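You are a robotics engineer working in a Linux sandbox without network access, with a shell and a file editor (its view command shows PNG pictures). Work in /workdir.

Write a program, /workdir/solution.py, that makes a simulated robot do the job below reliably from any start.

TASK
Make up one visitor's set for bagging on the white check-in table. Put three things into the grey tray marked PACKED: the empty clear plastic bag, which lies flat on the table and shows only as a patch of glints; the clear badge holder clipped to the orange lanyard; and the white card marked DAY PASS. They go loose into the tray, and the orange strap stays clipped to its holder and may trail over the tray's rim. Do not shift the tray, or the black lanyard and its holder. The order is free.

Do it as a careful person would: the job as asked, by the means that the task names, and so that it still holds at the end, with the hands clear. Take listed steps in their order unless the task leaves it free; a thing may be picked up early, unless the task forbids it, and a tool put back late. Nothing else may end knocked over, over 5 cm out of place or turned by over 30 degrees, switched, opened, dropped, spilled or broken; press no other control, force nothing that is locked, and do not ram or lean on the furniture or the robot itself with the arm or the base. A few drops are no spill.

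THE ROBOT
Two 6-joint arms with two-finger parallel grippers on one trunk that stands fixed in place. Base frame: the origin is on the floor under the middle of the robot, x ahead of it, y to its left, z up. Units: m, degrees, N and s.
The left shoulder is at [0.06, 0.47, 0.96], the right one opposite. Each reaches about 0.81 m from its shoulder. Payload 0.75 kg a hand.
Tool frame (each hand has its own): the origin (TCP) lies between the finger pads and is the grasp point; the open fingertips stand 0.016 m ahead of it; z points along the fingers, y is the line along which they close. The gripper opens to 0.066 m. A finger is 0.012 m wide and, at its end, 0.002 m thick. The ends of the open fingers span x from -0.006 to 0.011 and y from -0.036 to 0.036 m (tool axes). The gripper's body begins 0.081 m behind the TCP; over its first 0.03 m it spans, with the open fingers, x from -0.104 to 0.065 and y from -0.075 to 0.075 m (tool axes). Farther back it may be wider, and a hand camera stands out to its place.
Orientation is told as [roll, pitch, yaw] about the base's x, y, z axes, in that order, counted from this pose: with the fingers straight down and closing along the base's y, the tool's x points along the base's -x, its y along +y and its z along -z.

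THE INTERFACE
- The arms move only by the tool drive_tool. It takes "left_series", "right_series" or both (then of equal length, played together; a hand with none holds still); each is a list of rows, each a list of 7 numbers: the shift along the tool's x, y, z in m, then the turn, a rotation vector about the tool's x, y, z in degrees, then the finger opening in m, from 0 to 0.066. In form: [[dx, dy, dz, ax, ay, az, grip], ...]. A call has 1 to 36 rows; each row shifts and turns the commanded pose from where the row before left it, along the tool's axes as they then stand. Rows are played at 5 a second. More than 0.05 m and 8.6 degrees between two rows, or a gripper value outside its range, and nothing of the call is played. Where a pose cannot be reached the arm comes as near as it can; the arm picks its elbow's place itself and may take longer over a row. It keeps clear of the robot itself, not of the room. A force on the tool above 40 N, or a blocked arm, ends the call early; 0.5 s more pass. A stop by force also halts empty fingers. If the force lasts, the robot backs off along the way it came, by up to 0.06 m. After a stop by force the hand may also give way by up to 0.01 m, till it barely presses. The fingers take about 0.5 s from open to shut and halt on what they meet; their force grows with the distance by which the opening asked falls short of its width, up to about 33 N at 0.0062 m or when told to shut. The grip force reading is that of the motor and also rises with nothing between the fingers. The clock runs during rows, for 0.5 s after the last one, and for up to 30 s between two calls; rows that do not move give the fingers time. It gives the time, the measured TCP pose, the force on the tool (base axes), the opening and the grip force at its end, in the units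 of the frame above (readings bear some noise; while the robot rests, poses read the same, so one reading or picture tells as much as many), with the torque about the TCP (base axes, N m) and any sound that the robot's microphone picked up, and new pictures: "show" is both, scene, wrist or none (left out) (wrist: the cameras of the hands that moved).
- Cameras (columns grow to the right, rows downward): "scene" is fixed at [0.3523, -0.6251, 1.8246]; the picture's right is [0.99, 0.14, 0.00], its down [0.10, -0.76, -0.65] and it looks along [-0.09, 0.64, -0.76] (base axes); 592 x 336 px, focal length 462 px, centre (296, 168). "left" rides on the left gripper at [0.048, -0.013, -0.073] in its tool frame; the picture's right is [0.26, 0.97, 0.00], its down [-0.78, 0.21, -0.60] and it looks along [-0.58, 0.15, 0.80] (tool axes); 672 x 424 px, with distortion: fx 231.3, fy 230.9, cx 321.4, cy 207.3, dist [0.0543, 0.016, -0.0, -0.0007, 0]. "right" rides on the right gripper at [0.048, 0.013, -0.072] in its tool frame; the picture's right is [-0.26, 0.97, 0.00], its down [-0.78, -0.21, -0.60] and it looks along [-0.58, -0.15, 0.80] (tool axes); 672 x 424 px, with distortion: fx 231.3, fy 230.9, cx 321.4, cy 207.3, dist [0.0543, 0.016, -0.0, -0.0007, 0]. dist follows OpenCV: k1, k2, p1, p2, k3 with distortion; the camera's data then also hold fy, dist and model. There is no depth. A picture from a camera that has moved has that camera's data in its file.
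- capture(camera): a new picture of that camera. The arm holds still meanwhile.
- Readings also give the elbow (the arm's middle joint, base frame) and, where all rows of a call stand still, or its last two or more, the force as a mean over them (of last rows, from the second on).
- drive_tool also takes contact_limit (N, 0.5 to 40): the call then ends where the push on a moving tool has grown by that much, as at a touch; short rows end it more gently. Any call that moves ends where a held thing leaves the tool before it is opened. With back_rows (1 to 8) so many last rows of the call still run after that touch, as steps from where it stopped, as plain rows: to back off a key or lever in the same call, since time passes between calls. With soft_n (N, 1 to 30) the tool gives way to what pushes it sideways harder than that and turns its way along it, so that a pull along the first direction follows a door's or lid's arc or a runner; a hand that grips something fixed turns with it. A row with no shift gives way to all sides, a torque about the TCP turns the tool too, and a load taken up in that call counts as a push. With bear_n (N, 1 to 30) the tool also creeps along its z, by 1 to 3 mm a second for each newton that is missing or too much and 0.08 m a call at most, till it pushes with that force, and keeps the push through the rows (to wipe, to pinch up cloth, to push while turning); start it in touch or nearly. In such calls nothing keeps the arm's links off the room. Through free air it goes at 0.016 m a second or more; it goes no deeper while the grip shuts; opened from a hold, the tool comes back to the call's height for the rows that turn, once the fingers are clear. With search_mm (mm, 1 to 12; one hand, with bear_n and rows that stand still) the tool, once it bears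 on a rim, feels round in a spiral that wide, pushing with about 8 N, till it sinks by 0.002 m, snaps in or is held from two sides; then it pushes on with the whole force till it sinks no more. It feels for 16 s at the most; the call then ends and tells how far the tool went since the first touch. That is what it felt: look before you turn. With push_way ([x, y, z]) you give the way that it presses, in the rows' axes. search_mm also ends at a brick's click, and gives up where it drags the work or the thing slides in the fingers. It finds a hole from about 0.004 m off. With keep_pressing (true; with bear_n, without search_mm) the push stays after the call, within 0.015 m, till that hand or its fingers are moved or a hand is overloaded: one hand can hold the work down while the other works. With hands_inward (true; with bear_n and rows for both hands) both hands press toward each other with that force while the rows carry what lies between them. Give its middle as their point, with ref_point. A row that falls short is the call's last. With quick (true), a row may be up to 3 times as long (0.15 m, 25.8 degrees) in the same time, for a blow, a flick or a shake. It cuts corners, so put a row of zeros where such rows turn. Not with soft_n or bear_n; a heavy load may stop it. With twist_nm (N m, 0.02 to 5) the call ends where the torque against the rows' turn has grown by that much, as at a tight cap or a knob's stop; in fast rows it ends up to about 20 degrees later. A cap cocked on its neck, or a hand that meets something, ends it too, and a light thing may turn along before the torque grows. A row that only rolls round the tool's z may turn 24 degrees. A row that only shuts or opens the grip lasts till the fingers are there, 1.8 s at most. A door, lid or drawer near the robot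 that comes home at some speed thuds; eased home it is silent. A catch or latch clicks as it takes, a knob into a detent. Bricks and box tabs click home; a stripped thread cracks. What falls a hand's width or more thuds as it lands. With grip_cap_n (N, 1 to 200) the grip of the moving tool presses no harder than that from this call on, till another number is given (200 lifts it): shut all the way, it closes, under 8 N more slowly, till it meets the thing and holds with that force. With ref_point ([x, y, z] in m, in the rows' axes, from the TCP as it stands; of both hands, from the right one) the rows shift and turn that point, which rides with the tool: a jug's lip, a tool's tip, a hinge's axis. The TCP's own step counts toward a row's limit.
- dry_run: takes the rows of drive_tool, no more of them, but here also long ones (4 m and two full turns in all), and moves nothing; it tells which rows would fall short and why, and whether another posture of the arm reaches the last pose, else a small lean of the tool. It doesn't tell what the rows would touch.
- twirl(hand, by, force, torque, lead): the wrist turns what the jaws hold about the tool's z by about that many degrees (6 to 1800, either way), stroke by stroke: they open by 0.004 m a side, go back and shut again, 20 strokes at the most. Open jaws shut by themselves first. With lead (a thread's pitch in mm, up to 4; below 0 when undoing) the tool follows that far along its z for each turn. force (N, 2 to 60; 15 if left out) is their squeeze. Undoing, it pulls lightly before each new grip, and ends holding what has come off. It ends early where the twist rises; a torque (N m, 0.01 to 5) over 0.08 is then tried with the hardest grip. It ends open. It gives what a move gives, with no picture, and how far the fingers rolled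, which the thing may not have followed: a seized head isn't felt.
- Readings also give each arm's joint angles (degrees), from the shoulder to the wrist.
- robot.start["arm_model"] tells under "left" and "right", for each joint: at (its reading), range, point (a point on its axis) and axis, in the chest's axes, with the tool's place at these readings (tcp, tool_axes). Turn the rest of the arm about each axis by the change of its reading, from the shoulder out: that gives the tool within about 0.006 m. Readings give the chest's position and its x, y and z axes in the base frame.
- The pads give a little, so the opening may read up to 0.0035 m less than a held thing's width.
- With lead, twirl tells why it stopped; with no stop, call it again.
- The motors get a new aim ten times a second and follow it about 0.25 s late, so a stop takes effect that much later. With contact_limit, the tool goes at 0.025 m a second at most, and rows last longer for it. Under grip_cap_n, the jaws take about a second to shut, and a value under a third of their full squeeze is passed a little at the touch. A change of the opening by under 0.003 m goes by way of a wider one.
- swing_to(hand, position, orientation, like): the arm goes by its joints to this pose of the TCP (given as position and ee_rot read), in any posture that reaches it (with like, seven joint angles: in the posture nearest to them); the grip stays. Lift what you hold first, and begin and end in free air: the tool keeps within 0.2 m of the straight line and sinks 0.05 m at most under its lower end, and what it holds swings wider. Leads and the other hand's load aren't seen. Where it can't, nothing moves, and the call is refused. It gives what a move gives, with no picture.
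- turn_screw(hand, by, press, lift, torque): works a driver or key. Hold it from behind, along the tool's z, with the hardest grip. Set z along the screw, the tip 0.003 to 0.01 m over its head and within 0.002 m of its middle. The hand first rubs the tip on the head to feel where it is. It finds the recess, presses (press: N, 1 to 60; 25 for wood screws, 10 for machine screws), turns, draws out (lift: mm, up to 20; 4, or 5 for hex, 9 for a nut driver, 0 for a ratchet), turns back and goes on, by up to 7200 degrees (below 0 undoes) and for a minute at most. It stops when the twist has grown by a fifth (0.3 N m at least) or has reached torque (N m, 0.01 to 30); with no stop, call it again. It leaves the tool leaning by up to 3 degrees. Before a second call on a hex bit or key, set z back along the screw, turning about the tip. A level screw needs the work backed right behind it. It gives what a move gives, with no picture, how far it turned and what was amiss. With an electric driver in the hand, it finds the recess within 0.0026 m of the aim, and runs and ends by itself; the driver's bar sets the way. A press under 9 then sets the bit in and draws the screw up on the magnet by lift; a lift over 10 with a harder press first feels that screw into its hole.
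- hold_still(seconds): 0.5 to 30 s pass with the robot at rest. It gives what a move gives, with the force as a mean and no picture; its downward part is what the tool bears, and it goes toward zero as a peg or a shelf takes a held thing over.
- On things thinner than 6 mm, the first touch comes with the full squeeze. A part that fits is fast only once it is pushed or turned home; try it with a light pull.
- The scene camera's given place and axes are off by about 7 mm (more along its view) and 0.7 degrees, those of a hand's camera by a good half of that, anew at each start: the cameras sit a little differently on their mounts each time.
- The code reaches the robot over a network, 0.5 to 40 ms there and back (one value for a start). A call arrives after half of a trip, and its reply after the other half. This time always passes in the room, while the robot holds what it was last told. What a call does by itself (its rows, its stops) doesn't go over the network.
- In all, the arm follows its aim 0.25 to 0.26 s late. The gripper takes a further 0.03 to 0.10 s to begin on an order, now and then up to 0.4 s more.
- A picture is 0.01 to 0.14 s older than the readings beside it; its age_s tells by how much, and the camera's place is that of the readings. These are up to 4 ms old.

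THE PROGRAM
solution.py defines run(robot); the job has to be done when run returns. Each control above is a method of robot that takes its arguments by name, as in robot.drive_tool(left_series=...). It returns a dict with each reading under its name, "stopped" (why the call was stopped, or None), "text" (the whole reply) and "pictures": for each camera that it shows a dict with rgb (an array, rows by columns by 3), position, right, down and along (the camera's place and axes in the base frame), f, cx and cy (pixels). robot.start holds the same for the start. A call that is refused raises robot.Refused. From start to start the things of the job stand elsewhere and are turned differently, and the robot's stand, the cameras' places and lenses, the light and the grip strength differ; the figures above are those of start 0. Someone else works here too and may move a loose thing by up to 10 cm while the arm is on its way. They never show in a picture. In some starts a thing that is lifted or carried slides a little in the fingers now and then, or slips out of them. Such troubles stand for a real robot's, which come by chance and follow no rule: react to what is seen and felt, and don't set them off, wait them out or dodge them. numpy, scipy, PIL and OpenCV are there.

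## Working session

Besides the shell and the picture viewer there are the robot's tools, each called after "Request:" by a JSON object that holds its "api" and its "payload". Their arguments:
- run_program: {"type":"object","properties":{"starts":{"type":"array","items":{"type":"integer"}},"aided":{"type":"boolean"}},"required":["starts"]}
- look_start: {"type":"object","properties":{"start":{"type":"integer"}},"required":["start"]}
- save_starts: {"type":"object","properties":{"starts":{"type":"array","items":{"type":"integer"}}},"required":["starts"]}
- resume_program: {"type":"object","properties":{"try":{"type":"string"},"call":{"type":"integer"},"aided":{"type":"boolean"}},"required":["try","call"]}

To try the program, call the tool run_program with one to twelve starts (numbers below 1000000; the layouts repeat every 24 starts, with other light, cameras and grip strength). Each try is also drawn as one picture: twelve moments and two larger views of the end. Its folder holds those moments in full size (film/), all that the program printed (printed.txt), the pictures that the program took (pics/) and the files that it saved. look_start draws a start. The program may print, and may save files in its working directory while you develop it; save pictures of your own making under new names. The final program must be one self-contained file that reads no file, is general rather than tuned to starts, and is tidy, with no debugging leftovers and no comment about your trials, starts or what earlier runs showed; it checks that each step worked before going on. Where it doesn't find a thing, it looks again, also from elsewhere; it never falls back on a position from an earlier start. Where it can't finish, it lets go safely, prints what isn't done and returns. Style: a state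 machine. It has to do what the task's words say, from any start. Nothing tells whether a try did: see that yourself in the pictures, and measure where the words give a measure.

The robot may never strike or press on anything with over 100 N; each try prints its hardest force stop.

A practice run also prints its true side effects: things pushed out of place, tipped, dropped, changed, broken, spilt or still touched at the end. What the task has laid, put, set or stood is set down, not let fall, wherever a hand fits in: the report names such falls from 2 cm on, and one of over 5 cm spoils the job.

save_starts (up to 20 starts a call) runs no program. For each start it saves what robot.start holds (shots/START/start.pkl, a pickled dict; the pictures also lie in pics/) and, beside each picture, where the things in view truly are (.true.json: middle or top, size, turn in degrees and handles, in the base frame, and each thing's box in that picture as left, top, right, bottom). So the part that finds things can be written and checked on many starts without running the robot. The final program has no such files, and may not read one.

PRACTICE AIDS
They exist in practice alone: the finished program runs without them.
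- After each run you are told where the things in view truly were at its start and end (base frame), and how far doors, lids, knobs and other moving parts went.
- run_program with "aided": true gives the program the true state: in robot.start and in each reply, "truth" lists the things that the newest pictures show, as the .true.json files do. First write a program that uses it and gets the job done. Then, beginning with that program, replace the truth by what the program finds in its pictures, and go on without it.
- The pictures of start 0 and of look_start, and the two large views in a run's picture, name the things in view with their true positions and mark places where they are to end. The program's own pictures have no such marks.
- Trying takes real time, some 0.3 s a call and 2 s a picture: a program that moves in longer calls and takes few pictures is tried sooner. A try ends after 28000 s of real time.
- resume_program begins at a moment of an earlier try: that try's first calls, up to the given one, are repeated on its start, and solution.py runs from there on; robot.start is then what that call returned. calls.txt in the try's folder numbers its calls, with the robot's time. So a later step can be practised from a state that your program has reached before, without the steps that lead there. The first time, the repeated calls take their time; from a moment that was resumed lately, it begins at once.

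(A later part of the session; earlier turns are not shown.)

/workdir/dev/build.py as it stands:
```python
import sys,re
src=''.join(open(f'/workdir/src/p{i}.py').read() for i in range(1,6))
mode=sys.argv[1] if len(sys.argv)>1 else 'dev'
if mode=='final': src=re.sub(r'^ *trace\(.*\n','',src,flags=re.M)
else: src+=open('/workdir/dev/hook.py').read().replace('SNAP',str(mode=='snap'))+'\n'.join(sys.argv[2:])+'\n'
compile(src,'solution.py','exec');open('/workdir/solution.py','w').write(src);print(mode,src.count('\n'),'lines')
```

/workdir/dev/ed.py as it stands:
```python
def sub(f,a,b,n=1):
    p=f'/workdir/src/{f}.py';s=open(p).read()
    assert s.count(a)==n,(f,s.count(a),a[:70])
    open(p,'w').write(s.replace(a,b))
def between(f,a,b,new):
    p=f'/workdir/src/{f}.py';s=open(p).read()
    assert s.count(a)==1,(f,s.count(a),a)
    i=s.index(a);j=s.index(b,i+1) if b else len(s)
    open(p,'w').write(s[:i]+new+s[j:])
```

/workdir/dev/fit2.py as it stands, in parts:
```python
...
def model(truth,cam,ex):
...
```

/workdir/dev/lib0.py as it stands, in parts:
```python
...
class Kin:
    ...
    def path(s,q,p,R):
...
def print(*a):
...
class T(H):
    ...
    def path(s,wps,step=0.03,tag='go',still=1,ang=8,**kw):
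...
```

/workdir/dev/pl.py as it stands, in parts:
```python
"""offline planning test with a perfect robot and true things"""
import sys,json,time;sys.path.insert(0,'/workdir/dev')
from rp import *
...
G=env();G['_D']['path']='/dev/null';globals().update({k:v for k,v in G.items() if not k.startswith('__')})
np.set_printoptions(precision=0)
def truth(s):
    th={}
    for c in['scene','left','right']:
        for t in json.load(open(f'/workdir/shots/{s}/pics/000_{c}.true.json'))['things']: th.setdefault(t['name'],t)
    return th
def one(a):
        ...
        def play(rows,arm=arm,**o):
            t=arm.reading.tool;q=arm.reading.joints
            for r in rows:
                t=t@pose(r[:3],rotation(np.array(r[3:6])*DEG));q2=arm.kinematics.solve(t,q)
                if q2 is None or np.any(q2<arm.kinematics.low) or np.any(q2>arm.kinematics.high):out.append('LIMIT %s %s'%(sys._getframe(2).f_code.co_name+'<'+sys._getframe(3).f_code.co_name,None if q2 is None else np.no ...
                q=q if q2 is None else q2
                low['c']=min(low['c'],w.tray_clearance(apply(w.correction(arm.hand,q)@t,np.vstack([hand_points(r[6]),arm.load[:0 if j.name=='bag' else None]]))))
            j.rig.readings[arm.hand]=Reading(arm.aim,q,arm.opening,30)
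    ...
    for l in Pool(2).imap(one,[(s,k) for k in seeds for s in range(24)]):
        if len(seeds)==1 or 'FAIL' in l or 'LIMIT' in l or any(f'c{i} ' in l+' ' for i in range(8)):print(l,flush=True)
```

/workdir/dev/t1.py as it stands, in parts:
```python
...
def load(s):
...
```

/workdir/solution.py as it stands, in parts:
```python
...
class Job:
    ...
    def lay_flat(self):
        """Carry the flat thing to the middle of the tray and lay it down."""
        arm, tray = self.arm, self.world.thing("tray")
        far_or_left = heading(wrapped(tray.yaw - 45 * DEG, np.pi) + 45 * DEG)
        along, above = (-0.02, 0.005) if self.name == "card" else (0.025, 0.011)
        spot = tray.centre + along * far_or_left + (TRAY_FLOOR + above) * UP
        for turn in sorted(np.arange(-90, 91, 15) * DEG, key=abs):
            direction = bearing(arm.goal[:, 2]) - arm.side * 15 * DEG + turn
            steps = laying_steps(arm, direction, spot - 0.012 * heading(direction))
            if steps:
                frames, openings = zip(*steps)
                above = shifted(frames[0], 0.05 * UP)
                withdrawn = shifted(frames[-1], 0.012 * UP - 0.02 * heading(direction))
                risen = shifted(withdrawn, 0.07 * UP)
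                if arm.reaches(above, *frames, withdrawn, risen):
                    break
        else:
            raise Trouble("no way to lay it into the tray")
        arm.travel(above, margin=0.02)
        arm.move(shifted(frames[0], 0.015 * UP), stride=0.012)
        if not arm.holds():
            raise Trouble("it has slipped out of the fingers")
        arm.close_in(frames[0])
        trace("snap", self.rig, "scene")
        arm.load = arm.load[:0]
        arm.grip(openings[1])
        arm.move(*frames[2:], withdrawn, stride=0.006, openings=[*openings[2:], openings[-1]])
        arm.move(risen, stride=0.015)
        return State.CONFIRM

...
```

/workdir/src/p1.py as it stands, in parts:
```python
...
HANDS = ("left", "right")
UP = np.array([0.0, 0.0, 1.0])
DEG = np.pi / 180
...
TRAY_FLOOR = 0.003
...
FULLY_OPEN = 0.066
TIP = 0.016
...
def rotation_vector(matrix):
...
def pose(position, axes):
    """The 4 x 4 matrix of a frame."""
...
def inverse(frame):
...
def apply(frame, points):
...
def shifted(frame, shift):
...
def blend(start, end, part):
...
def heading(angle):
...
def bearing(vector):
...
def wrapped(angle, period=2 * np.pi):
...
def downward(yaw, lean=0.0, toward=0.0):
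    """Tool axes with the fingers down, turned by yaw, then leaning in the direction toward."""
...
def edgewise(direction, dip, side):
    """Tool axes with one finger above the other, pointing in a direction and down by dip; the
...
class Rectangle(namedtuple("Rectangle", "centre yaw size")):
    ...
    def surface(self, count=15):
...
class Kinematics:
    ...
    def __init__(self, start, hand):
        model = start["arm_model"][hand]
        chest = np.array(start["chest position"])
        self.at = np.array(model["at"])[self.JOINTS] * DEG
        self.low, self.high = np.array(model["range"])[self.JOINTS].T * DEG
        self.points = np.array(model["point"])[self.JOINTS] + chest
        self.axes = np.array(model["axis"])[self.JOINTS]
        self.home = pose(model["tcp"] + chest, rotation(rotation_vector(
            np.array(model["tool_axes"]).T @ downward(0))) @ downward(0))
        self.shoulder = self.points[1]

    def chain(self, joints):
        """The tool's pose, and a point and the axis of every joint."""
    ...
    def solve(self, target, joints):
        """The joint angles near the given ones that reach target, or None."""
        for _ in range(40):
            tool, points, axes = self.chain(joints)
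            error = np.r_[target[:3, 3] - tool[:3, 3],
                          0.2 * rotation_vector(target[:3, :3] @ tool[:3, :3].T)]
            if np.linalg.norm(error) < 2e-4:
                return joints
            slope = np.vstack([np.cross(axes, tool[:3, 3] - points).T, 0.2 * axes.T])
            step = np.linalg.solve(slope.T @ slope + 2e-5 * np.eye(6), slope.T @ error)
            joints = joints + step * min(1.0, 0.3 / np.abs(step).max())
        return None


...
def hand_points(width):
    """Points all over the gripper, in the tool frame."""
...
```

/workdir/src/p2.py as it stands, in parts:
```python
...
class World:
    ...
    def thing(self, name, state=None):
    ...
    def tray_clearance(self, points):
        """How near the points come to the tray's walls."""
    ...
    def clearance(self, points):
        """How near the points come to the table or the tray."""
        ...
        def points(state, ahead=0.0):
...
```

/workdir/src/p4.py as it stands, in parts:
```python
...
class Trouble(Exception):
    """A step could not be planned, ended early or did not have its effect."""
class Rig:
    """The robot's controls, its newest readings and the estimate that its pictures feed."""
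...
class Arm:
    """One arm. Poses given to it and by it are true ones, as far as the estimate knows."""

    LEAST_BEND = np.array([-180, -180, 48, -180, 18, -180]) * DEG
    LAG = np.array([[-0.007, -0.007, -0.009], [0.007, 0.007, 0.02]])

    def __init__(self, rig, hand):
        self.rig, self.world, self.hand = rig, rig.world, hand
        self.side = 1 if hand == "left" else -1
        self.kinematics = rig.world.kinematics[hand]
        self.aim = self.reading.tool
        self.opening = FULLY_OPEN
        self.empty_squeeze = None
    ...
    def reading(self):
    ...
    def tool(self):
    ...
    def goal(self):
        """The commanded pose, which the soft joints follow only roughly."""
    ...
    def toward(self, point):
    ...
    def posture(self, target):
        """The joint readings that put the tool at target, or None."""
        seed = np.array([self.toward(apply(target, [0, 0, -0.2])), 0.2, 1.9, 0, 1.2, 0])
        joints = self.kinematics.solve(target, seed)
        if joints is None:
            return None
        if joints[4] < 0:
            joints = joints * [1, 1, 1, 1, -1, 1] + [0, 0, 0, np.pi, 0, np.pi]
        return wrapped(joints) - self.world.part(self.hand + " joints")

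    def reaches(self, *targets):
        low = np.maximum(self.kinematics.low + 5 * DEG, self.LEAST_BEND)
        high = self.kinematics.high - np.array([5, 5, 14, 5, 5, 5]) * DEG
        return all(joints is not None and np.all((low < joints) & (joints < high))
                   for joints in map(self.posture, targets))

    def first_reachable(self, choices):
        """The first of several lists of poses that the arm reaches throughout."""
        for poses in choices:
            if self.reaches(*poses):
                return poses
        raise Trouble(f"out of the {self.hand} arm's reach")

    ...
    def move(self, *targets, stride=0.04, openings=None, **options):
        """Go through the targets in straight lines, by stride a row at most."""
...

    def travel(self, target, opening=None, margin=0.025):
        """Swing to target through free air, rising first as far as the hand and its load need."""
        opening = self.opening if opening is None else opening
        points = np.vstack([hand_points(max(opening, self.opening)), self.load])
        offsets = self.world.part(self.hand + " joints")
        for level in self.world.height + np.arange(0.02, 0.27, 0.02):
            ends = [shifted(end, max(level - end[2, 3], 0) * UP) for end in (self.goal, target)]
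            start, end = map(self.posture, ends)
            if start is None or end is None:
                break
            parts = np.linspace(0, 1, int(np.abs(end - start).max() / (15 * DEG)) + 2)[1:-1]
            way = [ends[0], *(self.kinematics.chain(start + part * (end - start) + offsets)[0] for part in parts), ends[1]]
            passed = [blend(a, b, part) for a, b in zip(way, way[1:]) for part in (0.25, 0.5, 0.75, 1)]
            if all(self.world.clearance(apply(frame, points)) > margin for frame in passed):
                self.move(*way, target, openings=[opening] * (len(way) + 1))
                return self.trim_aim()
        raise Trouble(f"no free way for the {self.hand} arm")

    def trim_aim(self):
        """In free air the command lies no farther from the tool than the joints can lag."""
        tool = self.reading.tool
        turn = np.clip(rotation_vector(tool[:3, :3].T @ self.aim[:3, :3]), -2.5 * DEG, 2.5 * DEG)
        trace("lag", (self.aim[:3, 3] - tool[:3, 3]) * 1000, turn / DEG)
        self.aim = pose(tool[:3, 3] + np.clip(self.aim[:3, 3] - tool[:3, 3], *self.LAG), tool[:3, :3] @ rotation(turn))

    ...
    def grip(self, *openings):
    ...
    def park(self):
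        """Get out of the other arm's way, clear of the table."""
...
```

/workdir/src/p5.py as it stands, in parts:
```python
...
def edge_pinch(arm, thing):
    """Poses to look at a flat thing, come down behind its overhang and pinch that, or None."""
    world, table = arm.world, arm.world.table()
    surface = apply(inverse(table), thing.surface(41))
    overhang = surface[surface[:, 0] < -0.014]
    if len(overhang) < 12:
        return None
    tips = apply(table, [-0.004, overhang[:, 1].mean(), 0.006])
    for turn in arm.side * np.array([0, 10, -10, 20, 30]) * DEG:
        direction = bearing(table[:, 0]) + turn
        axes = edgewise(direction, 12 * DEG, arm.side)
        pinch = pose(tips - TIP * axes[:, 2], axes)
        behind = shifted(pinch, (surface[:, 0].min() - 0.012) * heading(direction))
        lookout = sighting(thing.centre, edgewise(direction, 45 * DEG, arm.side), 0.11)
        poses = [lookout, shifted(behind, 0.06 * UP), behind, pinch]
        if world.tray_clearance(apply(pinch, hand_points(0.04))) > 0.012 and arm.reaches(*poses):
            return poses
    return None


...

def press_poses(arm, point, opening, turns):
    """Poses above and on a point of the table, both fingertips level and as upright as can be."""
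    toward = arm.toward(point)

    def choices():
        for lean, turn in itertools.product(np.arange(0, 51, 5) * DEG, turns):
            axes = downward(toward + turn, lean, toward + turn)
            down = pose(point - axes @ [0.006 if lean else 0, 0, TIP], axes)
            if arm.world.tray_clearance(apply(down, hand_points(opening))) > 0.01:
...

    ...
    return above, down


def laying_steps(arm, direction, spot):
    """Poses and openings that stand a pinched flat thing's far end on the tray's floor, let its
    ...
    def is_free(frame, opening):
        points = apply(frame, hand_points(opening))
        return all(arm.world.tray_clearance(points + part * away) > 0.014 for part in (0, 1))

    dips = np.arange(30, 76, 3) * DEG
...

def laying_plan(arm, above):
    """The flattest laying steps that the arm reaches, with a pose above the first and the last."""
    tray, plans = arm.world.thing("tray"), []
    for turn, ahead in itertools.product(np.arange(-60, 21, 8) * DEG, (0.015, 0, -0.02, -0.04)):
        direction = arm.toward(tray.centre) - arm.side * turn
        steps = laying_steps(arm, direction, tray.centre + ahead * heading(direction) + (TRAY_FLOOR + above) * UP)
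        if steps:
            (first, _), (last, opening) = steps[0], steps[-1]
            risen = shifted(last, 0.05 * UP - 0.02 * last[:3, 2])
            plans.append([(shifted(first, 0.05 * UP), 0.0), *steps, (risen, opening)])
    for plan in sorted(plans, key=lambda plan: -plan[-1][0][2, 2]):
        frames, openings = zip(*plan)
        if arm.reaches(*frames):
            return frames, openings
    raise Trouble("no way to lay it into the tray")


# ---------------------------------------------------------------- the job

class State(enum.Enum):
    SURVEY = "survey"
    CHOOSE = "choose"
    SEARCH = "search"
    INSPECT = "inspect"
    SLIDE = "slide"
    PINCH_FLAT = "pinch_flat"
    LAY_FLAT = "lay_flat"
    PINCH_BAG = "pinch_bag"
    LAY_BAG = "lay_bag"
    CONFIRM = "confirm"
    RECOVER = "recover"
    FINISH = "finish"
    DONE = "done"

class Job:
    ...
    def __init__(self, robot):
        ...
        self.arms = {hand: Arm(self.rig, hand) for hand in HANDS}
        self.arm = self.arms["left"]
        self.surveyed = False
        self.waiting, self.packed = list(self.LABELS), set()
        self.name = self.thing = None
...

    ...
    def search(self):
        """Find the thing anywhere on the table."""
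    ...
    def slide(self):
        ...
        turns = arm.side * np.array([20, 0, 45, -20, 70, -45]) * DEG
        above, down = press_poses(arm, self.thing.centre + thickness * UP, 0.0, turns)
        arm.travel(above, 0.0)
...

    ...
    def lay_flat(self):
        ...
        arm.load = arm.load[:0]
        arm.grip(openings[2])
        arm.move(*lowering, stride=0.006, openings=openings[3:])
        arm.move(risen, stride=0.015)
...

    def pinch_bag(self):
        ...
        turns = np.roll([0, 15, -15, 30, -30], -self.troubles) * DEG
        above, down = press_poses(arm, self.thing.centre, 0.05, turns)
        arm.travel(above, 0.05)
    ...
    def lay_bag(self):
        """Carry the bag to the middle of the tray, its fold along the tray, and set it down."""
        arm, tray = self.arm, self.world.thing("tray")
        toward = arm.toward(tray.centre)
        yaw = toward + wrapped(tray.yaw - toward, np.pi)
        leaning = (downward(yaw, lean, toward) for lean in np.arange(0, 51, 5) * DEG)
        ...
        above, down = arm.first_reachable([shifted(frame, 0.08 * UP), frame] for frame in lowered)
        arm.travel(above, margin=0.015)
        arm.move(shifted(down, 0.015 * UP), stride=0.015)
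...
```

```bash
cd /workdir && cat > /tmp/e.py <<'E'
import sys;sys.path.insert(0,'/workdir/dev')
from ed import *
sub('p1','''        self.shoulder = self.points[1]
''','''        self.shoulder = self.points[1]
        self.wrist = apply(inverse(self.home), self.points[4])
''')
sub('p1','''np.r_[target[:3, 3] - tool[:3, 3],
''','''np.r_[apply(target, self.wrist) - points[4],
''')
sub('p1','np.cross(axes, tool[:3, 3] - points)','np.cross(axes, points[4] - points)')
sub('p4','apply(target, [0, 0, -0.2])','apply(target, self.kinematics.wrist)')
sub('p4','''    LEAST_BEND = np.array([-180, -180, 48, -180, 18, -180]) * DEG
''','''    # Joint ranges that keep clear of the stops, a stretched elbow and a straight wrist.
    EASY = np.array([[-170, -99, 48, -115, 18, -170], [170, 65, 166, 115, 121, 170]]) * DEG
''')
between('p4','        low = np.maximum(self.kinematics.low','        return all(joints','        low, high = self.EASY\n')
sub('p1','''        self.low, self.high = np.array(model["range"])[self.JOINTS].T * DEG
''','')
E
python /tmp/e.py; sed -i 's/arm.kinematics.low/LOW/g; s/arm.kinematics.high/HIGH/g; s/^def truth/LOW=np.array([-175,-104,2,-175,-105,-175])*DEG;HIGH=np.array([175,70,178,175,126,175])*DEG\ndef truth/' dev/pl.py;  time OMP_NUM_THREADS=1 python dev/pl.py 0 1 2 3 4 | cut -c1-250
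```

```text
0.0 card FAIL slide Trouble('no way to slide it to the edge') [354. 235.] -56 | bl  c38 | hr 36/39@-2 c14
1.0 card FAIL slide Trouble('no way to slide it to the edge') [466. 361.] 97 | bl  c15 | hr 39/48@46 c14
2.0 card FAIL slide Trouble('no way to slide it to the edge') [349. 377.] 82 | bl  c24 | hr 36/42@3 c14
4.0 card FAIL slide Trouble('no way to slide it to the edge') [310. 392.] -70 | bl  c27 | hr 36/48@18 c13
10.0 LIMIT travel<lay_flat [4] | LIMIT travel<lay_flat [0 4] | LIMIT travel<lay_flat [0 3 4] | LIMIT travel<lay_flat [0 3] | LIMIT travel<lay_flat [0 1 3] | LIMIT lay_flat<one [0 1 3] | LIMIT nudge<close_in [0 1 3] | LIMIT lay_flat<one [0 1 3 4] | LI
11.0 card FAIL slide Trouble('no way to slide it to the edge') [420. 280.] 1 | bl  c23 | hr 39/48@21 c15
14.0 card FAIL slide Trouble('no way to slide it to the edge') [348. 355.] -74 | bl  c21 | hr 36/42@-6 c13
15.0 card FAIL slide Trouble('no way to slide it to the edge') [314. 301.] -116 | bl  c21 | hr 36/39@0 c14
16.0 cl s36/45@0 c14 | bl  c7 | hr 36/48@20 c13
18.0 card FAIL slide Trouble('no way to slide it to the edge') [358. 319.] 60 | bl  c21 | hr 36/39@2 c14
19.0 cl s33/48@-7 c11 | bl  c5 | hr 36/48@18 c13
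20.0 LIMIT travel<lay_flat [4] | LIMIT travel<lay_flat [0 4] | LIMIT travel<lay_flat [0 3 4] | LIMIT travel<lay_flat [0 3] | LIMIT travel<lay_flat [0 1 3] | LIMIT lay_flat<one [0 1 3] | LIMIT nudge<close_in [0 1 3] | LIMIT travel<view [0 1 3] | LIMIT
21.0 cl s36/51@-16 c15 | bl  c6 | hr 36/39@12 c14
22.0 card FAIL slide Trouble('no way to slide it to the edge') [314. 225.] -82 | bl  c24 | hr 36/42@3 c14
0.1 card FAIL slide Trouble('no way to slide it to the edge') [354. 235.] -56 | bl  c38 | hr 36/42@-1 c13
1.1 card FAIL slide Trouble('no way to slide it to the edge') [466. 361.] 97 | bl  c18 | hr 39/48@46 c14
2.1 card FAIL pinch TypeError("'NoneType' object is not subscriptable") [349. 377.] 82 | bl  c10 | hr 36/42@11 c13
4.1 card FAIL slide Trouble('no way to slide it to the edge') [310. 392.] -70 | bl  c27 | hr 36/48@18 c13
6.1 cl s45/48@0 c15 | bl  c14 | holder FAIL lay Trouble('no free way for the right arm') [ 382. -130.] 180
7.1 LIMIT travel<lay_flat [0] | LIMIT travel<lay_flat [0 3] | LIMIT travel<lay_flat [0 1 3] | LIMIT lay_flat<one [0 1 3] | LIMIT nudge<close_in [0 1 3] | LIMIT lay_flat<one [0 1 3 4] | LIMIT travel<view [0 1 3] | LIMIT travel<view [0 1 3 4] | LIMIT t
8.1 card FAIL slide Trouble('no way to slide it to the edge') [408. 256.] 89 | bl  c25 | hr 36/48@34 c12
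9.1 cl s36/48@12 c15 | bl  c18 | holder FAIL lay Trouble('no way to lay it into the tray') [ 382. -130.] 180
10.1 LIMIT travel<lay_flat None | LIMIT travel<lay_flat [0] | LIMIT travel<lay_flat [0 3] | LIMIT travel<lay_flat [0 1] | LIMIT lay_flat<one [0 1] | LIMIT nudge<close_in [0 1] | LIMIT lay_flat<one [0 1 4] | LIMIT travel<view [0 1 4] | LIMIT travel<vi
11.1 card FAIL slide Trouble('no way to slide it to the edge') [420. 280.] 1 | bl  c28 | hr 36/48@21 c13
14.1 card FAIL slide Trouble('no way to slide it to the edge') [348. 355.] -74 | bl  c21 | hr 39/45@-5 c15
15.1 card FAIL slide Trouble('no way to slide it to the edge') [314. 301.] -116 | bl  c12 | hr 39/42@0 c15
17.1 card FAIL slide Trouble('no way to slide it to the edge') [432. 347.] 6 | bl  c21 | hr 33/45@8 c13
18.1 card FAIL slide Trouble('no way to slide it to the edge') [358. 319.] 60 | bl  c21 | hr s39/42@-5 c16
19.1 cl s30/48@0 c13 | bl  c5 | hr 36/48@19 c12
20.1 card FAIL slide Trouble('no way to slide it to the edge') [386. 287.] 51 | bl  c22 | hr 36/45@76 c12
21.1 cl s36/51@-8 c13 | bl  c6 | hr 36/42@4 c15
22.1 card FAIL slide Trouble('no way to slide it to the edge') [314. 225.] -82 | bl  c30 | hr 39/45@4 c14
0.2 card FAIL slide Trouble('no way to slide it to the edge') [391. 291.] -56 | bl  c31 | hr s39/42@77 c15
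1.2 cl s42/48@1 c15 | bl  c28 | holder FAIL lay Trouble('no free way for the right arm') [ 385. -120.] 169
2.2 card FAIL slide Trouble('no way to slide it to the edge') [381. 436.] 86 | bl  c31 | hr s36/42@2 c13
3.2 cl s36/45@0 c15 | bl  c16 | holder FAIL lay Trouble('no free way for the right arm') [ 452. -125.] 174
4.2 card FAIL slide Trouble('no way to slide it to the edge') [337. 456.] -80 | bl  c7 | hr s33/42@82 c13
7.2 cl s36/48@12 c4 | bl  c23 | hr s39/42@77 c14
8.2 card FAIL slide Trouble('no way to slide it to the edge') [446. 220.] 106 | bl  c27 | hr s36/42@3 c15
9.2 cl s36/45@3 c15 | bl  c23 | holder FAIL lay Trouble('no way to lay it into the tray') [ 416. -220.] 172
10.2 LIMIT travel<lay_flat [3] | cl s36/48@-71 c14 | bl  c48 | hr s36/42@6 c16
11.2 cl s33/48@4 c5 | bl  c48 | hr s39/48@30 c13
14.2 card FAIL slide Trouble('no way to slide it to the edge') [386. 400.] -72 | bl  c21 | hr s36/42@-7 c15
16.2 card FAIL slide Trouble('no way to slide it to the edge') [480. 412.] -179 | bl  c12 | hr s39/48@21 c14
18.2 LIMIT travel<lay_flat [4] | LIMIT travel<lay_flat [0 4] | LIMIT travel<lay_flat [0 3 4] | LIMIT travel<lay_flat [0 3] | LIMIT lay_flat<one [0 3] | LIMIT lay_flat<one [0 1 3] | LIMIT nudge<close_in [0 1 3] | LIMIT travel<view [0 3] | LIMIT travel
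19.2 cl s36/45@0 c14 | bl  c5 | hr s39/45@11 c13
20.2 LIMIT travel<lay_flat [0] | LIMIT travel<lay_flat [0 3] | LIMIT travel<lay_flat [0 1 3] | LIMIT lay_flat<one [0 1 3] | LIMIT nudge<close_in [0 1 3] | LIMIT lay_flat<one [0 1 3 4] | LIMIT travel<view [0 3 4] | cl s36/51@-53 c14 | LIMIT travel<vie
21.2 card FAIL slide Trouble('no way to slide it to the edge') [403. 311.] -177 | bl  c6 | hr s36/42@4 c15
0.3 card FAIL slide Trouble('no way to slide it to the edge') [384. 262.] -51 | bl  c30 | hr s36/42@-2 c14
1.3 LIMIT pinch_flat<one [5] | LIMIT nudge<close_in [5] | LIMIT nudge<pinch_flat [5] | LIMIT travel<lay_flat [5] | LIMIT lay_flat<one [5] | LIMIT travel<view [5] | cl s42/45@0 c15 | LIMIT travel<pinch_bag [5] | LIMIT <lambda><pinch_bag [5] | LIMIT nu
2.3 card FAIL slide Trouble('no way to slide it to the edge') [321. 451.] 74 | bl  c31 | hr s30/45@3 c12
4.3 card FAIL slide Trouble('no way to slide it to the edge') [309. 472.] -103 | bl  c17 | hr s36/45@18 c12
7.3 LIMIT travel<lay_flat [4] | LIMIT travel<lay_flat [0 4] | LIMIT travel<lay_flat [0 4 5] | LIMIT travel<lay_flat [0 1 4 5] | LIMIT travel<lay_flat [0 1 5] | LIMIT lay_flat<one [0 1 5] | LIMIT nudge<close_in [0 1 5] | LIMIT lay_flat<one [0 1 4 5] |
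10.3 LIMIT travel<lay_flat [0] | LIMIT travel<lay_flat [0 3] | LIMIT travel<lay_flat [0 1] | LIMIT lay_flat<one [0 1] | LIMIT nudge<close_in [0 1] | LIMIT lay_flat<one [0 1 4] | LIMIT travel<view [0 1 4] | LIMIT travel<view [0 4] | LIMIT travel<view 
11.3 LIMIT travel<lay_flat [0 3] | LIMIT travel<lay_flat [0] | LIMIT travel<lay_flat [0 1 3] | LIMIT lay_flat<one [0 1 3] | LIMIT nudge<close_in [0 1 3] | LIMIT lay_flat<one [0 1 3 4] | LIMIT travel<view [0 1 3 4] | LIMIT travel<view [0 3 4] | cl s36
12.3 LIMIT travel<lay_flat [4] | LIMIT travel<lay_flat [0 4] | LIMIT travel<lay_flat [0 3 4] | LIMIT travel<lay_flat [0 3] | LIMIT travel<lay_flat [0 1 3] | LIMIT lay_flat<one [0 1 3] | LIMIT nudge<close_in [0 1 3] | LIMIT lay_flat<one [0 3] | LIMIT 
14.3 card FAIL slide Trouble('no way to slide it to the edge') [303. 364.] -87 | bl  c19 | hr s30/45@-6 c12
15.3 card FAIL slide Trouble('no way to slide it to the edge') [368. 284.] -116 | bl  c21 | hr s33/45@-7 c13
18.3 LIMIT travel<lay_flat [0] | LIMIT travel<lay_flat [0 3] | LIMIT lay_flat<one [0 3] | LIMIT lay_flat<one [0 1 3] | LIMIT nudge<close_in [0 1 3] | LIMIT travel<view [0 3] | LIMIT travel<view [0 3 4] | LIMIT travel<view [0 4] | cl s39/51@-12 c16 | 
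19.3 card FAIL slide Trouble('no way to slide it to the edge') [462. 325.] 18 | bl  c5 | hr s39/45@17 c15
20.3 card FAIL slide Trouble('no way to slide it to the edge') [441. 213.] 61 | bl  c34 | hr s30/45@-4 c15
21.3 card FAIL slide Trouble('no way to slide it to the edge') [402. 384.] -163 | bl  c6 | hr s36/42@13 c15
22.3 card FAIL slide Trouble('no way to slide it to the edge') [296. 261.] -82 | bl  c34 | hr s36/45@75 c14
23.3 card FAIL slide Trouble('no way to slide it to the edge') [417. 389.] -96 | bl  c27 | hr s36/45@74 c15
0.4 card FAIL slide Trouble('no way to slide it to the edge') [393. 262.] -59 | bl  c30 | hr s33/42@-2 c14
1.4 LIMIT pinch_flat<one [5] | LIMIT nudge<close_in [5] | LIMIT nudge<pinch_flat [5] | LIMIT travel<lay_flat [5] | LIMIT lay_flat<one [5] | LIMIT travel<view [5] | cl s42/45@-6 c14 | LIMIT travel<pinch_bag [5] | LIMIT <lambda><pinch_bag [5] | LIMIT n
2.4 card FAIL slide Trouble('no way to slide it to the edge') [329. 341.] 79 | bl  c31 | hr s36/45@3 c12
4.4 card FAIL slide Trouble('no way to slide it to the edge') [380. 441.] -73 | bl  c49 | hr s39/42@10 c14
5.4 cl s36/51@-68 c15 | bag FAIL pinch Trouble("out of the left arm's reach") [644. 123.] 169 | hr 33/48@19 c13
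7.4 cl s36/51@12 c15 | bl  c24 | holder FAIL lay Trouble('no free way for the right arm') [ 375. -148.] 186
8.4 card FAIL slide Trouble('no way to slide it to the edge') [455. 277.] 82 | bl  c33 | hr s39/42@-5 c14
10.4 card FAIL slide Trouble('no way to slide it to the edge') [363. 315.] -142 | bl  c39 | hr s39/42@-1 c14
12.4 LIMIT travel<lay_flat [4] | LIMIT travel<lay_flat [0 4] | LIMIT travel<lay_flat [0 3 4] | LIMIT travel<lay_flat [0 3] | LIMIT lay_flat<one [0 3] | LIMIT lay_flat<one [0 1 3] | LIMIT nudge<close_in [0 1 3] | LIMIT travel<view [0 3] | LIMIT travel
14.4 card FAIL slide Trouble('no way to slide it to the edge') [296. 307.] -57 | bl  c21 | hr s30/45@-5 c13
15.4 card FAIL slide Trouble('no way to slide it to the edge') [385. 237.] -90 | bl  c21 | hr s33/45@-6 c13
16.4 card FAIL pinch TypeError("'NoneType' object is not subscriptable") [433. 434.] -172 | bl  c8 | hr s33/45@12 c13
18.4 card FAIL slide Trouble('no way to slide it to the edge') [287. 356.] 68 | bl  c15 | hr s33/45@-5 c13
19.4 cl 30/48@0 c14 | bl  c5 | hr s36/45@10 c15
20.4 card FAIL slide Trouble('no way to slide it to the edge') [456. 313.] 54 | bl  c27 | hr s33/42@-4 c14
21.4 LIMIT travel<lay_flat [0] | LIMIT travel<lay_flat [0 3] | LIMIT lay_flat<one [0 3] | LIMIT lay_flat<one [0 1 3] | LIMIT nudge<close_in [0 1 3] | LIMIT travel<view [0 3] | LIMIT travel<view [0 3 4] | cl s36/51@-15 c24 | LIMIT travel<pinch_bag [0 
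real	4m0.389s
user	7m51.558s
sys	0m0.186s
```

```bash
cd /workdir && cat > /tmp/e.py <<'E'
import sys;sys.path.insert(0,'/workdir/dev')
from ed import *
sub('p4','''        seed = np.array([self.toward(apply(target, self.kinematics.wrist)), 0.2, 1.9, 0, 1.2, 0])
        joints = self.kinematics.solve(target, seed)
''','''        waist = self.toward(apply(target, self.kinematics.wrist)) * self.kinematics.axes[0, 2]
        joints = self.kinematics.solve(target, np.array([waist, 0.2, 1.9, 0, 1.2, 0]))
''')
E
python /tmp/e.py; python - <<'E'
import re
s=open('/workdir/dev/pl.py').read()
s=s.replace("if q2 is None or np.any(q2<LOW) or np.any(q2>HIGH):out","if (q2 is None or np.any(q2<LOW) or np.any(q2>HIGH)) and 'LIMIT' not in str(out):out")
s=s.replace("if len(seeds)==1 or 'FAIL' in l or 'LIMIT' in l or any(f'c{i} ' in l+' ' for i in range(8)):print(l,flush=True)",
"""if len(seeds)==1:print(l);continue
        h,l=l.split(' ',1);b=[p for p in l.split(' | ') if 'FAIL' in p or 'LIMIT' in p or any(f'c{i} ' in p+' ' for i in range(8))]
        if b:print(h,*b,flush=True)""")
open('/workdir/dev/pl.py','w').write(s)
E
time OMP_NUM_THREADS=1 python dev/pl.py 0 1 2 3 4 | cut -c1-200
```

```text
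16.0 bl  c7
19.0 bl  c5
21.0 bl  c6
6.1 holder FAIL lay Trouble('no free way for the right arm') [ 382. -130.] 180
9.1 holder FAIL lay Trouble('no way to lay it into the tray') [ 382. -130.] 180
19.1 bl  c5
21.1 bl  c6
1.2 holder FAIL lay Trouble('no free way for the right arm') [ 385. -120.] 169
3.2 holder FAIL lay Trouble('no free way for the right arm') [ 452. -125.] 174
4.2 bl  c7
9.2 holder FAIL lay Trouble('no way to lay it into the tray') [ 416. -220.] 172
19.2 bl  c5
21.2 bl  c6
11.3 bl  c7 holder FAIL lay Trouble('no free way for the right arm') [ 306. -164.] 194
19.3 bl  c5
21.3 bl  c6
1.4 holder FAIL lay Trouble('no free way for the right arm') [ 397. -134.] 174
5.4 bag FAIL pinch Trouble("out of the left arm's reach") [644. 123.] 169
7.4 holder FAIL lay Trouble('no free way for the right arm') [ 375. -148.] 186
19.4 bl  c5
21.4 bl  c6
real	2m55.660s
user	5m46.401s
sys	0m0.169s
```

```bash
cd /workdir && cat > /tmp/a.py <<'E'
import sys;sys.path.insert(0,'dev')
from pl import *
old=Arm.travel
def tr(self,target,*a,**k):
    try:return old(self,target,*a,**k)
    except Trouble:
        for dz in(0,.02,.04,.06):print(dz,[None if q is None else q/DEG for q in(self.posture(shifted(self.goal,dz*UP)),self.posture(shifted(target,dz*UP)))],target[:3,3]*1000,self.goal[:3,3]*1000)
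        raise
Arm.travel=tr
print(one((6,1)));print(one((11,3)))
op=G['press_poses']
def pp(arm,*a):
    r=op(arm,*a);print([round(1000*arm.world.tray_clearance(apply(f,hand_points(a[1])))) for f in r],r[1][:3,2]*100,r[1][:3,3]*1000);return r
G['press_poses']=pp
print(one((19,0)))
E
python /tmp/a.py | tr -s ' '
```

```text
0 [array([ 80., 14., 119., -90., 71., 43.]), array([ 50., 33., 54., 27., 47., -126.])] [ 448. 56. 1070.] [ 330. -130. 989.]
0.02 [array([ 80., 12., 118., -89., 71., 39.]), array([ 50., 33., 50., 26., 50., -124.])] [ 448. 56. 1070.] [ 330. -130. 989.]
0.04 [array([ 80., 9., 117., -88., 71., 35.]), array([ 50., 34., 44., 24., 55., -121.])] [ 448. 56. 1070.] [ 330. -130. 989.]
0.06 [array([ 80., 7., 115., -87., 71., 31.]), array([ 50., 36., 37., 23., 59., -119.])] [ 448. 56. 1070.] [ 330. -130. 989.]
6.1 cl s45/48@0 c15 | bl c14 | holder FAIL lay Trouble('no free way for the right arm') [ 382. -130.] 180
0 [array([ 95., 7., 130., -76., 85., 45.]), array([ 52., 31., 59., 35., 45., -132.])] [ 413. 84. 1065.] [ 234. -167. 989.]
0.02 [array([ 95., 4., 129., -76., 86., 41.]), array([ 52., 31., 55., 33., 48., -129.])] [ 413. 84. 1065.] [ 234. -167. 989.]
0.04 [array([ 95., 1., 127., -75., 87., 37.]), array([ 52., 32., 50., 31., 52., -127.])] [ 413. 84. 1065.] [ 234. -167. 989.]
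0.06 [array([ 95., -2., 126., -75., 88., 33.]), array([ 52., 33., 44., 29., 56., -124.])] [ 413. 84. 1065.] [ 234. -167. 989.]
11.3 cl s36/45@5 c14 | bl c7 | holder FAIL lay Trouble('no free way for the right arm') [ 306. -164.] 194
[155, 85] [ 0. 0. -100.] [441. 281. 956.]
[84, 43] [ 45. -21. -87.] [615. 214. 957.]
19.0 cl s33/48@-7 c11 | bl c5 | hr 36/48@18 c13
```

```bash
cd /workdir && cat > /tmp/e.py <<'E'
import sys;sys.path.insert(0,'/workdir/dev')
from ed import *
between('p4','    def travel(self','    def trim_aim','''    def ways(self, start, end):
        """Ways between two poses: straight if that is easy on the joints, and by the joints."""
        straight = [blend(start, end, part) for part in np.linspace(0, 1, 7)]
        postures = [self.posture(frame) for frame in straight]
        first, last = postures[0], postures[-1]
        if first is None or last is None:
            return
        if all(map(self.is_easy, postures[1:-1])) and np.abs(np.diff(postures, axis=0)).max() < 30 * DEG:
            yield [start, end]
        swing = np.linspace(first, last, int(np.abs(last - first).max() / (15 * DEG)) + 2)
        yield [self.kinematics.chain(joints)[0] for joints in swing + self.world.part(self.hand + " joints")]

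    def travel(self, target, opening=None, margin=0.025):
        """Go to target through free air, rising first as far as the hand and its load need."""
        opening = self.opening if opening is None else opening
        points = np.vstack([hand_points(max(opening, self.opening)), self.load])
        for level in self.world.height + np.arange(0.02, 0.27, 0.02):
            for way in self.ways(*(shifted(end, max(level - end[2, 3], 0) * UP) for end in (self.goal, target))):
                passed = (blend(a, b, part) for a, b in zip(way, way[1:])
                          for part in np.linspace(0, 1, 4 + 32 // len(way))[1:])
                if all(self.world.clearance(apply(frame, points)) > margin for frame in passed):
                    self.move(*way, target, openings=[opening] * (len(way) + 1))
                    return self.trim_aim()
        raise Trouble(f"no free way for the {self.hand} arm")

''')
between('p4','    def reaches(self','    def first_reachable','''    def is_easy(self, joints):
        return joints is not None and np.all((self.EASY[0] < joints) & (joints < self.EASY[1]))

    def reaches(self, *targets):
        return all(self.is_easy(self.posture(target)) for target in targets)

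    def clears_tray(self, frame, opening):
        return self.world.tray_clearance(apply(frame, hand_points(opening))) > 0.014

''')
sub('p5','world.tray_clearance(apply(pinch, hand_points(0.04))) > 0.012 and','arm.clears_tray(pinch, 0.04) and arm.clears_tray(lookout, FULLY_OPEN) and')
between('p5','def press_poses','def laying_steps','''def press_poses(arm, thing, above, opening, turns):
    """Poses over and on a thing, both fingertips level, as central and upright as can be."""
    def choices():
        for point in sorted(thing.centre + 0.45 * (thing.surface(3) - thing.centre), key=thing.distance):
            for lean, turn in itertools.product(np.arange(0, 51, 5) * DEG, turns + arm.toward(point)):
                axes = downward(turn, lean, turn)
                down = pose(point + above * UP - axes @ [0.006 if lean else 0, 0, TIP], axes)
                if arm.clears_tray(down, opening):
                    yield shifted(down, 0.07 * UP - 0.03 * axes[:, 2]), shifted(down, 0.03 * UP), down

    over, _, down = arm.first_reachable(choices())
    return over, down


''')
sub('p5','press_poses(arm, self.thing.centre + thickness * UP, 0.0, turns)','press_poses(arm, self.thing, thickness, 0.0, turns)')
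sub('p5','press_poses(arm, self.thing.centre, 0.05, turns)','press_poses(arm, self.thing, 0.0, 0.05, turns)')
sub('p5','''        points = apply(frame, hand_points(opening))
        return all(arm.world.tray_clearance(points + part * away) > 0.014 for part in (0, 1))
''','''        return arm.clears_tray(frame, opening) and arm.clears_tray(shifted(frame, away), opening)
''')
between('p5','def laying_plan','# ---------------------------------------------------------------- the job','''def laying_plan(arm, above):
    """Laying steps within reach, with a pose over the first and one over the last: as central
    in the tray, as flat, and with as little turning as can be."""
    middle = arm.world.thing("tray").centre + (TRAY_FLOOR + above) * UP
    toward = arm.toward(middle)
    for nearer in (0, 0.02, 0.04, 0.06):
        choices = []
        for direction in toward + arm.side * np.arange(-20, 61, 8) * DEG:
            steps = laying_steps(arm, direction, middle + 0.015 * heading(direction) - nearer * heading(toward))
            if steps:
                dip = np.arcsin(-steps[-1][0][2, 2])
                choices.append((dip + 0.15 * abs(direction - bearing(arm.goal[:, 2])), steps))
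        for _, steps in sorted(choices, key=lambda choice: choice[0]):
            frames, openings = zip(*steps)
            frames = [shifted(frames[0], 0.05 * UP), *frames, shifted(frames[-1], 0.04 * UP - 0.03 * frames[-1][:3, 2])]
            if arm.reaches(*frames):
                return frames, openings
    raise Trouble("no way to lay it into the tray")


def bag_poses(arm):
    """Poses over and in the middle of the tray, with the bag's fold about along the tray."""
    tray = arm.world.thing("tray")
    toward = arm.toward(tray.centre)
    along = toward + wrapped(tray.yaw - toward, np.pi)
    for nearer, turn, lean in itertools.product((0, 0.02), (0, 0.3, -0.3, 0.6, -0.6), np.arange(0, 51, 5) * DEG):
        axes = downward(along + turn, lean, toward)
        down = pose(tray.centre - nearer * heading(toward) + (TRAY_FLOOR + 0.016) * UP - TIP * axes[:, 2], axes)
        if arm.clears_tray(down, 0.03):
            yield shifted(down, 0.08 * UP), down


''')
sub('p5','''        arm.grip(openings[2])
        arm.move(*lowering, stride=0.006, openings=openings[3:])''','''        arm.grip(openings[1])
        arm.move(*lowering, stride=0.006, openings=openings[2:])''')
between('p5','''        arm, tray = self.arm, self.world.thing("tray")
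        toward = arm.toward(tray.centre)
        yaw =''','        arm.travel(above, margin=0.015)','''        arm = self.arm
        above, down = arm.first_reachable(bag_poses(arm))
''')
E
python /tmp/e.py; time OMP_NUM_THREADS=1 python dev/pl.py 0 1 2 3 4 5 6| cut -c1-200
```

```text
1.0 holder FAIL lay Trouble('no free way for the right arm') [ 332. -130.] 180
9.0 holder FAIL lay Trouble('no way to lay it into the tray') [ 382. -130.] 180
19.0 bag FAIL lay Trouble("out of the left arm's reach") [618. 213.] 166
21.0 bag FAIL lay Trouble("out of the left arm's reach") [568. 163.] 166
1.1 holder FAIL lay Trouble('no free way for the right arm') [ 332. -130.] 180
9.1 holder FAIL lay Trouble('no way to lay it into the tray') [ 382. -130.] 180
21.1 bag FAIL lay Trouble("out of the left arm's reach") [568. 163.] 166
3.2 holder FAIL lay Trouble('no free way for the right arm') [ 452. -125.] 174
9.2 holder FAIL lay Trouble('no way to lay it into the tray') [ 416. -220.] 172
19.2 bag FAIL lay Trouble("out of the left arm's reach") [523. 216.] 187
21.2 bag FAIL lay Trouble("out of the left arm's reach") [534. 217.] 172
1.3 holder FAIL lay Trouble('no free way for the right arm') [326. -89.] 181
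9.3 holder FAIL lay Trouble('no way to lay it into the tray') [ 471. -139.] 198
11.3 holder FAIL lay Trouble('no free way for the right arm') [ 306. -164.] 194
19.3 bag FAIL lay Trouble("out of the left arm's reach") [674. 232.] 157
21.3 bag FAIL lay Trouble("out of the left arm's reach") [510. 180.] 152
7.4 holder FAIL lay Trouble('no free way for the right arm') [ 375. -148.] 186
9.4 holder FAIL lay Trouble('no way to lay it into the tray') [410. -64.] 174
19.4 bag FAIL lay Trouble("out of the left arm's reach") [666. 216.] 165
21.4 bag FAIL lay Trouble("out of the left arm's reach") [525. 171.] 169
7.5 holder FAIL lay Trouble('no free way for the right arm') [ 346. -104.] 183
9.5 holder FAIL lay Trouble('no way to lay it into the tray') [ 398. -169.] 182
19.5 bag FAIL lay Trouble("out of the left arm's reach") [668. 232.] 163
21.5 bag FAIL lay Trouble("out of the left arm's reach") [564. 214.] 150
1.6 holder FAIL lay Trouble('no free way for the right arm') [ 378. -138.] 186
9.6 holder FAIL lay Trouble('no way to lay it into the tray') [ 430. -168.] 185
11.6 holder FAIL lay Trouble('no free way for the right arm') [ 338. -159.] 186
19.6 bag FAIL lay Trouble("out of the left arm's reach") [631. 276.] 187
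21.6 bag FAIL lay Trouble("out of the left arm's reach") [618. 152.] 166
real	2m55.806s
user	5m47.266s
sys	0m0.189s
```

```bash
cd /workdir && cat > /tmp/a.py <<'E'
import sys;sys.path.insert(0,'dev')
from pl import *
op=G['laying_plan']
def lp(arm,above):
    if arm.hand=='right':
        middle = arm.world.thing("tray").centre + (TRAY_FLOOR + above) * UP;toward = arm.toward(middle)
        for nearer in(0,.02,.04):
          for d in range(20,81,10):
            st=laying_steps(arm,d*DEG,middle+.015*heading(d*DEG)-nearer*heading(toward))
            print(nearer,d,st and [(round(np.arcsin(-f[2,2])/DEG),None if arm.posture(f) is None else (arm.posture(f)/DEG)[[2,4]].round().astype(int).tolist()) for f in (shifted(st[0][0],.05*UP),st[0][0],st[-1][0],shifted(st[-1][0],.04*UP-.03*st[-1][0][:3,2]))])
    return op(arm,above)
import pl;pl.laying_plan=lp
print(one((9,0)))
E
python /tmp/a.py | tr -s ' '; grep -rhi "stretch" runs/*/log.txt runs/*/printed.txt | sort | uniq -c | sort -rn | head -8 | cut -c1-400
```

```text
0 20 [(39, None), (39, None), (51, None), (51, None)]
0 30 [(39, None), (39, [34, 52]), (51, [25, 68]), (51, None)]
0 40 [(39, [25, 57]), (39, [42, 44]), (51, [36, 60]), (51, [27, 71])]
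0 50 [(39, [30, 53]), (39, [45, 41]), (48, [47, 50]), (48, [43, 58])]
0 60 [(39, [27, 55]), (39, [43, 43]), (51, [37, 59]), (51, [29, 69])]
0 70 [(39, None), (39, [37, 50]), (48, [39, 58]), (48, [32, 67])]
0 80 [(30, [39, 51]), (30, [49, 45]), (48, [22, 70]), (48, None)]
0.02 20 [(39, None), (39, [37, 58]), (51, [30, 71]), (51, None)]
0.02 30 [(39, [35, 57]), (39, [48, 47]), (51, [43, 60]), (51, [35, 70])]
0.02 40 [(39, [43, 49]), (39, [54, 39]), (51, [49, 54]), (51, [43, 63])]
0.02 50 [(39, [45, 46]), (39, [56, 36]), (51, [51, 52]), (51, [46, 61])]
0.02 60 [(39, [44, 48]), (39, [54, 38]), (57, [34, 67]), (57, None)]
0.02 70 [(33, [54, 41]), (33, [62, 34]), (60, None), (60, None)]
0.02 80 [(33, [44, 52]), (33, [54, 45]), (60, None), (60, None)]
0.04 20 [(39, [37, 62]), (39, [50, 53]), (45, [55, 56]), (45, [50, 64])]
0.04 30 None
0.04 40 None
0.04 50 None
0.04 60 None
0.04 70 None
0.04 80 None
9.0 cl s36/51@11 c15 | bl c23 | holder FAIL lay Trouble('no way to lay it into the tray') [ 382. -130.] 180
      1 left hand out of reach, approached as far as the arm can: row 2 (row 2: the arm is stretched; short by 0.007 m and 0.0 degrees)
      1 19 ['right hand out of reach, approached as far as the arm can: row 1 (row 1: the arm is stretched; short by 0.02 m and 6.0 degrees)'] None
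      1 18 ['right hand out of reach, approached as far as the arm can: row 1 (row 1: the arm is stretched; short by 0.004 m and 2.0 degrees)'] None
      1 17 ['right hand out of reach, approached as far as the arm can: row 1 (row 1: the arm is stretched; short by 0.012 m and 6.0 degrees)'] None
      1 16 ['right hand out of reach, approached as far as the arm can: row 7 (row 7: the arm is stretched; short by 0.018 m and 4.0 degrees)'] None
      1    >> right hand out of reach, approached as far as the arm can: row 15 (row 15: the arm is stretched; short by 0.012 m and 0.0 degrees)
```

```bash
cd /workdir && cat > /tmp/x.txt <<'E'
def run(robot):
    rig = Rig(robot)
    for hand in HANDS:
      arm = Arm(rig, hand)
      for name, axes, z in (('e40', edgewise(-arm.side*50*DEG, 40*DEG, arm.side), 1.06), ('e55', edgewise(-arm.side*30*DEG, 55*DEG, arm.side), 1.0), ('down', downward(-arm.side*50*DEG), 0.97)):
        out = []
        for r in np.arange(0.5, 0.76, 0.004):
            t = pose(arm.kinematics.shoulder * [1, 1, 0] + r * heading(-arm.side*50*DEG) + z * UP, axes)
            q = arm.posture(t)
            if q is None or q[2] > 58 * DEG: continue
            way = inverse(arm.aim) @ t
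            o = robot.dry_run(**{hand + '_series': [np.r_[way[:3, 3], rotation_vector(way[:3, :3]) / DEG, 0.05].tolist()]})
            import re
            m = re.search(r'short by ([\d.]+)', o['text'])
            out.append('%d:%s' % (q[2] / DEG, m and m.group(1)))
        print(hand, name, *out)
E
python dev/build.py dev "$(cat /tmp/x.txt)"
```

```text
dev 1356 lines
```

Request:
{"api": "run_program", "payload": {"starts": [9], "aided": true}}

```text
start 9: the program ran to its end; ended at 3 s after 82 calls; force stops 0; side effects: none; picture: runs/011_start9/film.png
truly, at the start (base frame, m): plastic bag middle [0.668, 0.263, 0.941], its own corners [[0.728, 0.197, 0.943], [0.752, 0.294, 0.941], [0.609, 0.329, 0.94], [0.585, 0.232, 0.941]], 100% lying open; packed tray middle [0.51, 0.09, 0.965], turned -90.0 degrees; orange lanyard's badge holder middle [0.382, -0.13, 0.942], turned 180.0 degrees; day pass middle [0.413, 0.42, 0.94], turned -123.0 degrees; swivel ring middle [0.455, -0.12, 0.942], turned to 0.0 degrees (shut 0.0, open 360.0)
truly, at the end (base frame, m): plastic bag middle [0.668, 0.263, 0.941], its own corners [[0.728, 0.197, 0.943], [0.752, 0.294, 0.941], [0.609, 0.329, 0.94], [0.585, 0.232, 0.941]], 100% lying open; packed tray middle [0.51, 0.09, 0.965], turned -90.0 degrees; orange lanyard's badge holder middle [0.382, -0.13, 0.942], turned 180.0 degrees; day pass middle [0.413, 0.42, 0.94], turned -123.0 degrees; swivel ring middle [0.455, -0.12, 0.942], turned to 0.0 degrees (shut 0.0, open 360.0)
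truly, parts that move: swivel ring turns from 0 (shut) to 360 (open) degrees: 0 at the start, 0 to 0 on the way, 0 at the end
left e40 56:None 54:None 52:None 50:None 48:None 46:None 43:None 41:None 38:None 35:None 31:None 27:None 20:None
left e55 57:None 56:None 54:None 52:None 50:None 47:None 45:None 43:None 40:None 37:None 34:None 30:None 25:None 17:None
left down 57:None 55:None 53:None 51:None 49:None 47:None 45:None 42:None 39:None 36:None 33:None 29:None 24:None 15:None
right e40 56:None 54:None 52:None 50:None 48:None 46:None 43:None 41:None 38:None 35:None 31:None 27:None 20:None
right e55 57:None 56:None 54:None 52:None 50:None 47:None 45:None 43:None 40:None 37:None 34:None 30:None 25:None 18:None
right down 57:None 55:None 53:None 51:None 49:None 47:None 45:None 42:None 40:None 37:None 33:None 29:None 24:None 15:None
```

```bash
cd /workdir && tail -3 runs/011_start9/calls.txt | cut -c1-400; grep -rli "stretch" runs/*/log.txt runs/*/printed.txt; python - <<'E'
import pickle,glob
for f in glob.glob('runs/*/*.pkl'):
    try:R=pickle.load(open(f,'rb'))
    except Exception: continue
    for r in R:
        for o in (r if isinstance(r,(tuple,list)) else [r]):
            if isinstance(o,dict) and 'stretched' in str(o.get('text','')):
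                print(f,[l for l in o['text'].split('\n') if 'stretched' in l],o.get('left_joint angles'),o.get('right_joint angles'),o.get('right_position'))
E
```

```text
80 2.8 s dry_run
81 2.9 s dry_run
82 2.9 s dry_run
runs/008_start0/log.txt
runs/003_start0/printed.txt
runs/004_start12/printed.txt
```

```bash
cd /workdir && cat > /tmp/x.txt <<'E'
def run(robot):
    rig = Rig(robot)
    arm = Arm(rig, 'right'); rig.world.state[rig.world.slot['tray']] = [.51, .09, 0]; rig.world.state[rig.world.slot['edge']] = [.35, 0]
    Arm(rig, 'left').park()
    axes = edgewise(50*DEG, 42*DEG, arm.side)
    for r in (0.62, 0.66, 0.675, 0.685, 0.692, 0.698, 0.703, 0.708, 0.72):
        t = pose(arm.kinematics.shoulder * [1, 1, 0] + r * heading(52*DEG) + 1.06 * UP, axes)
        q = arm.posture(t)
        try: (arm.travel if r < .63 else arm.move)(t); e = ''
        except Trouble as x: e = x
        print(r, None if q is None else round(q[2] / DEG), round(arm.reading.joints[2] / DEG), (arm.tool - t)[:3, 3] * 1000, e)
E
python dev/build.py dev "$(cat /tmp/x.txt)"
```

```text
dev 1351 lines
```

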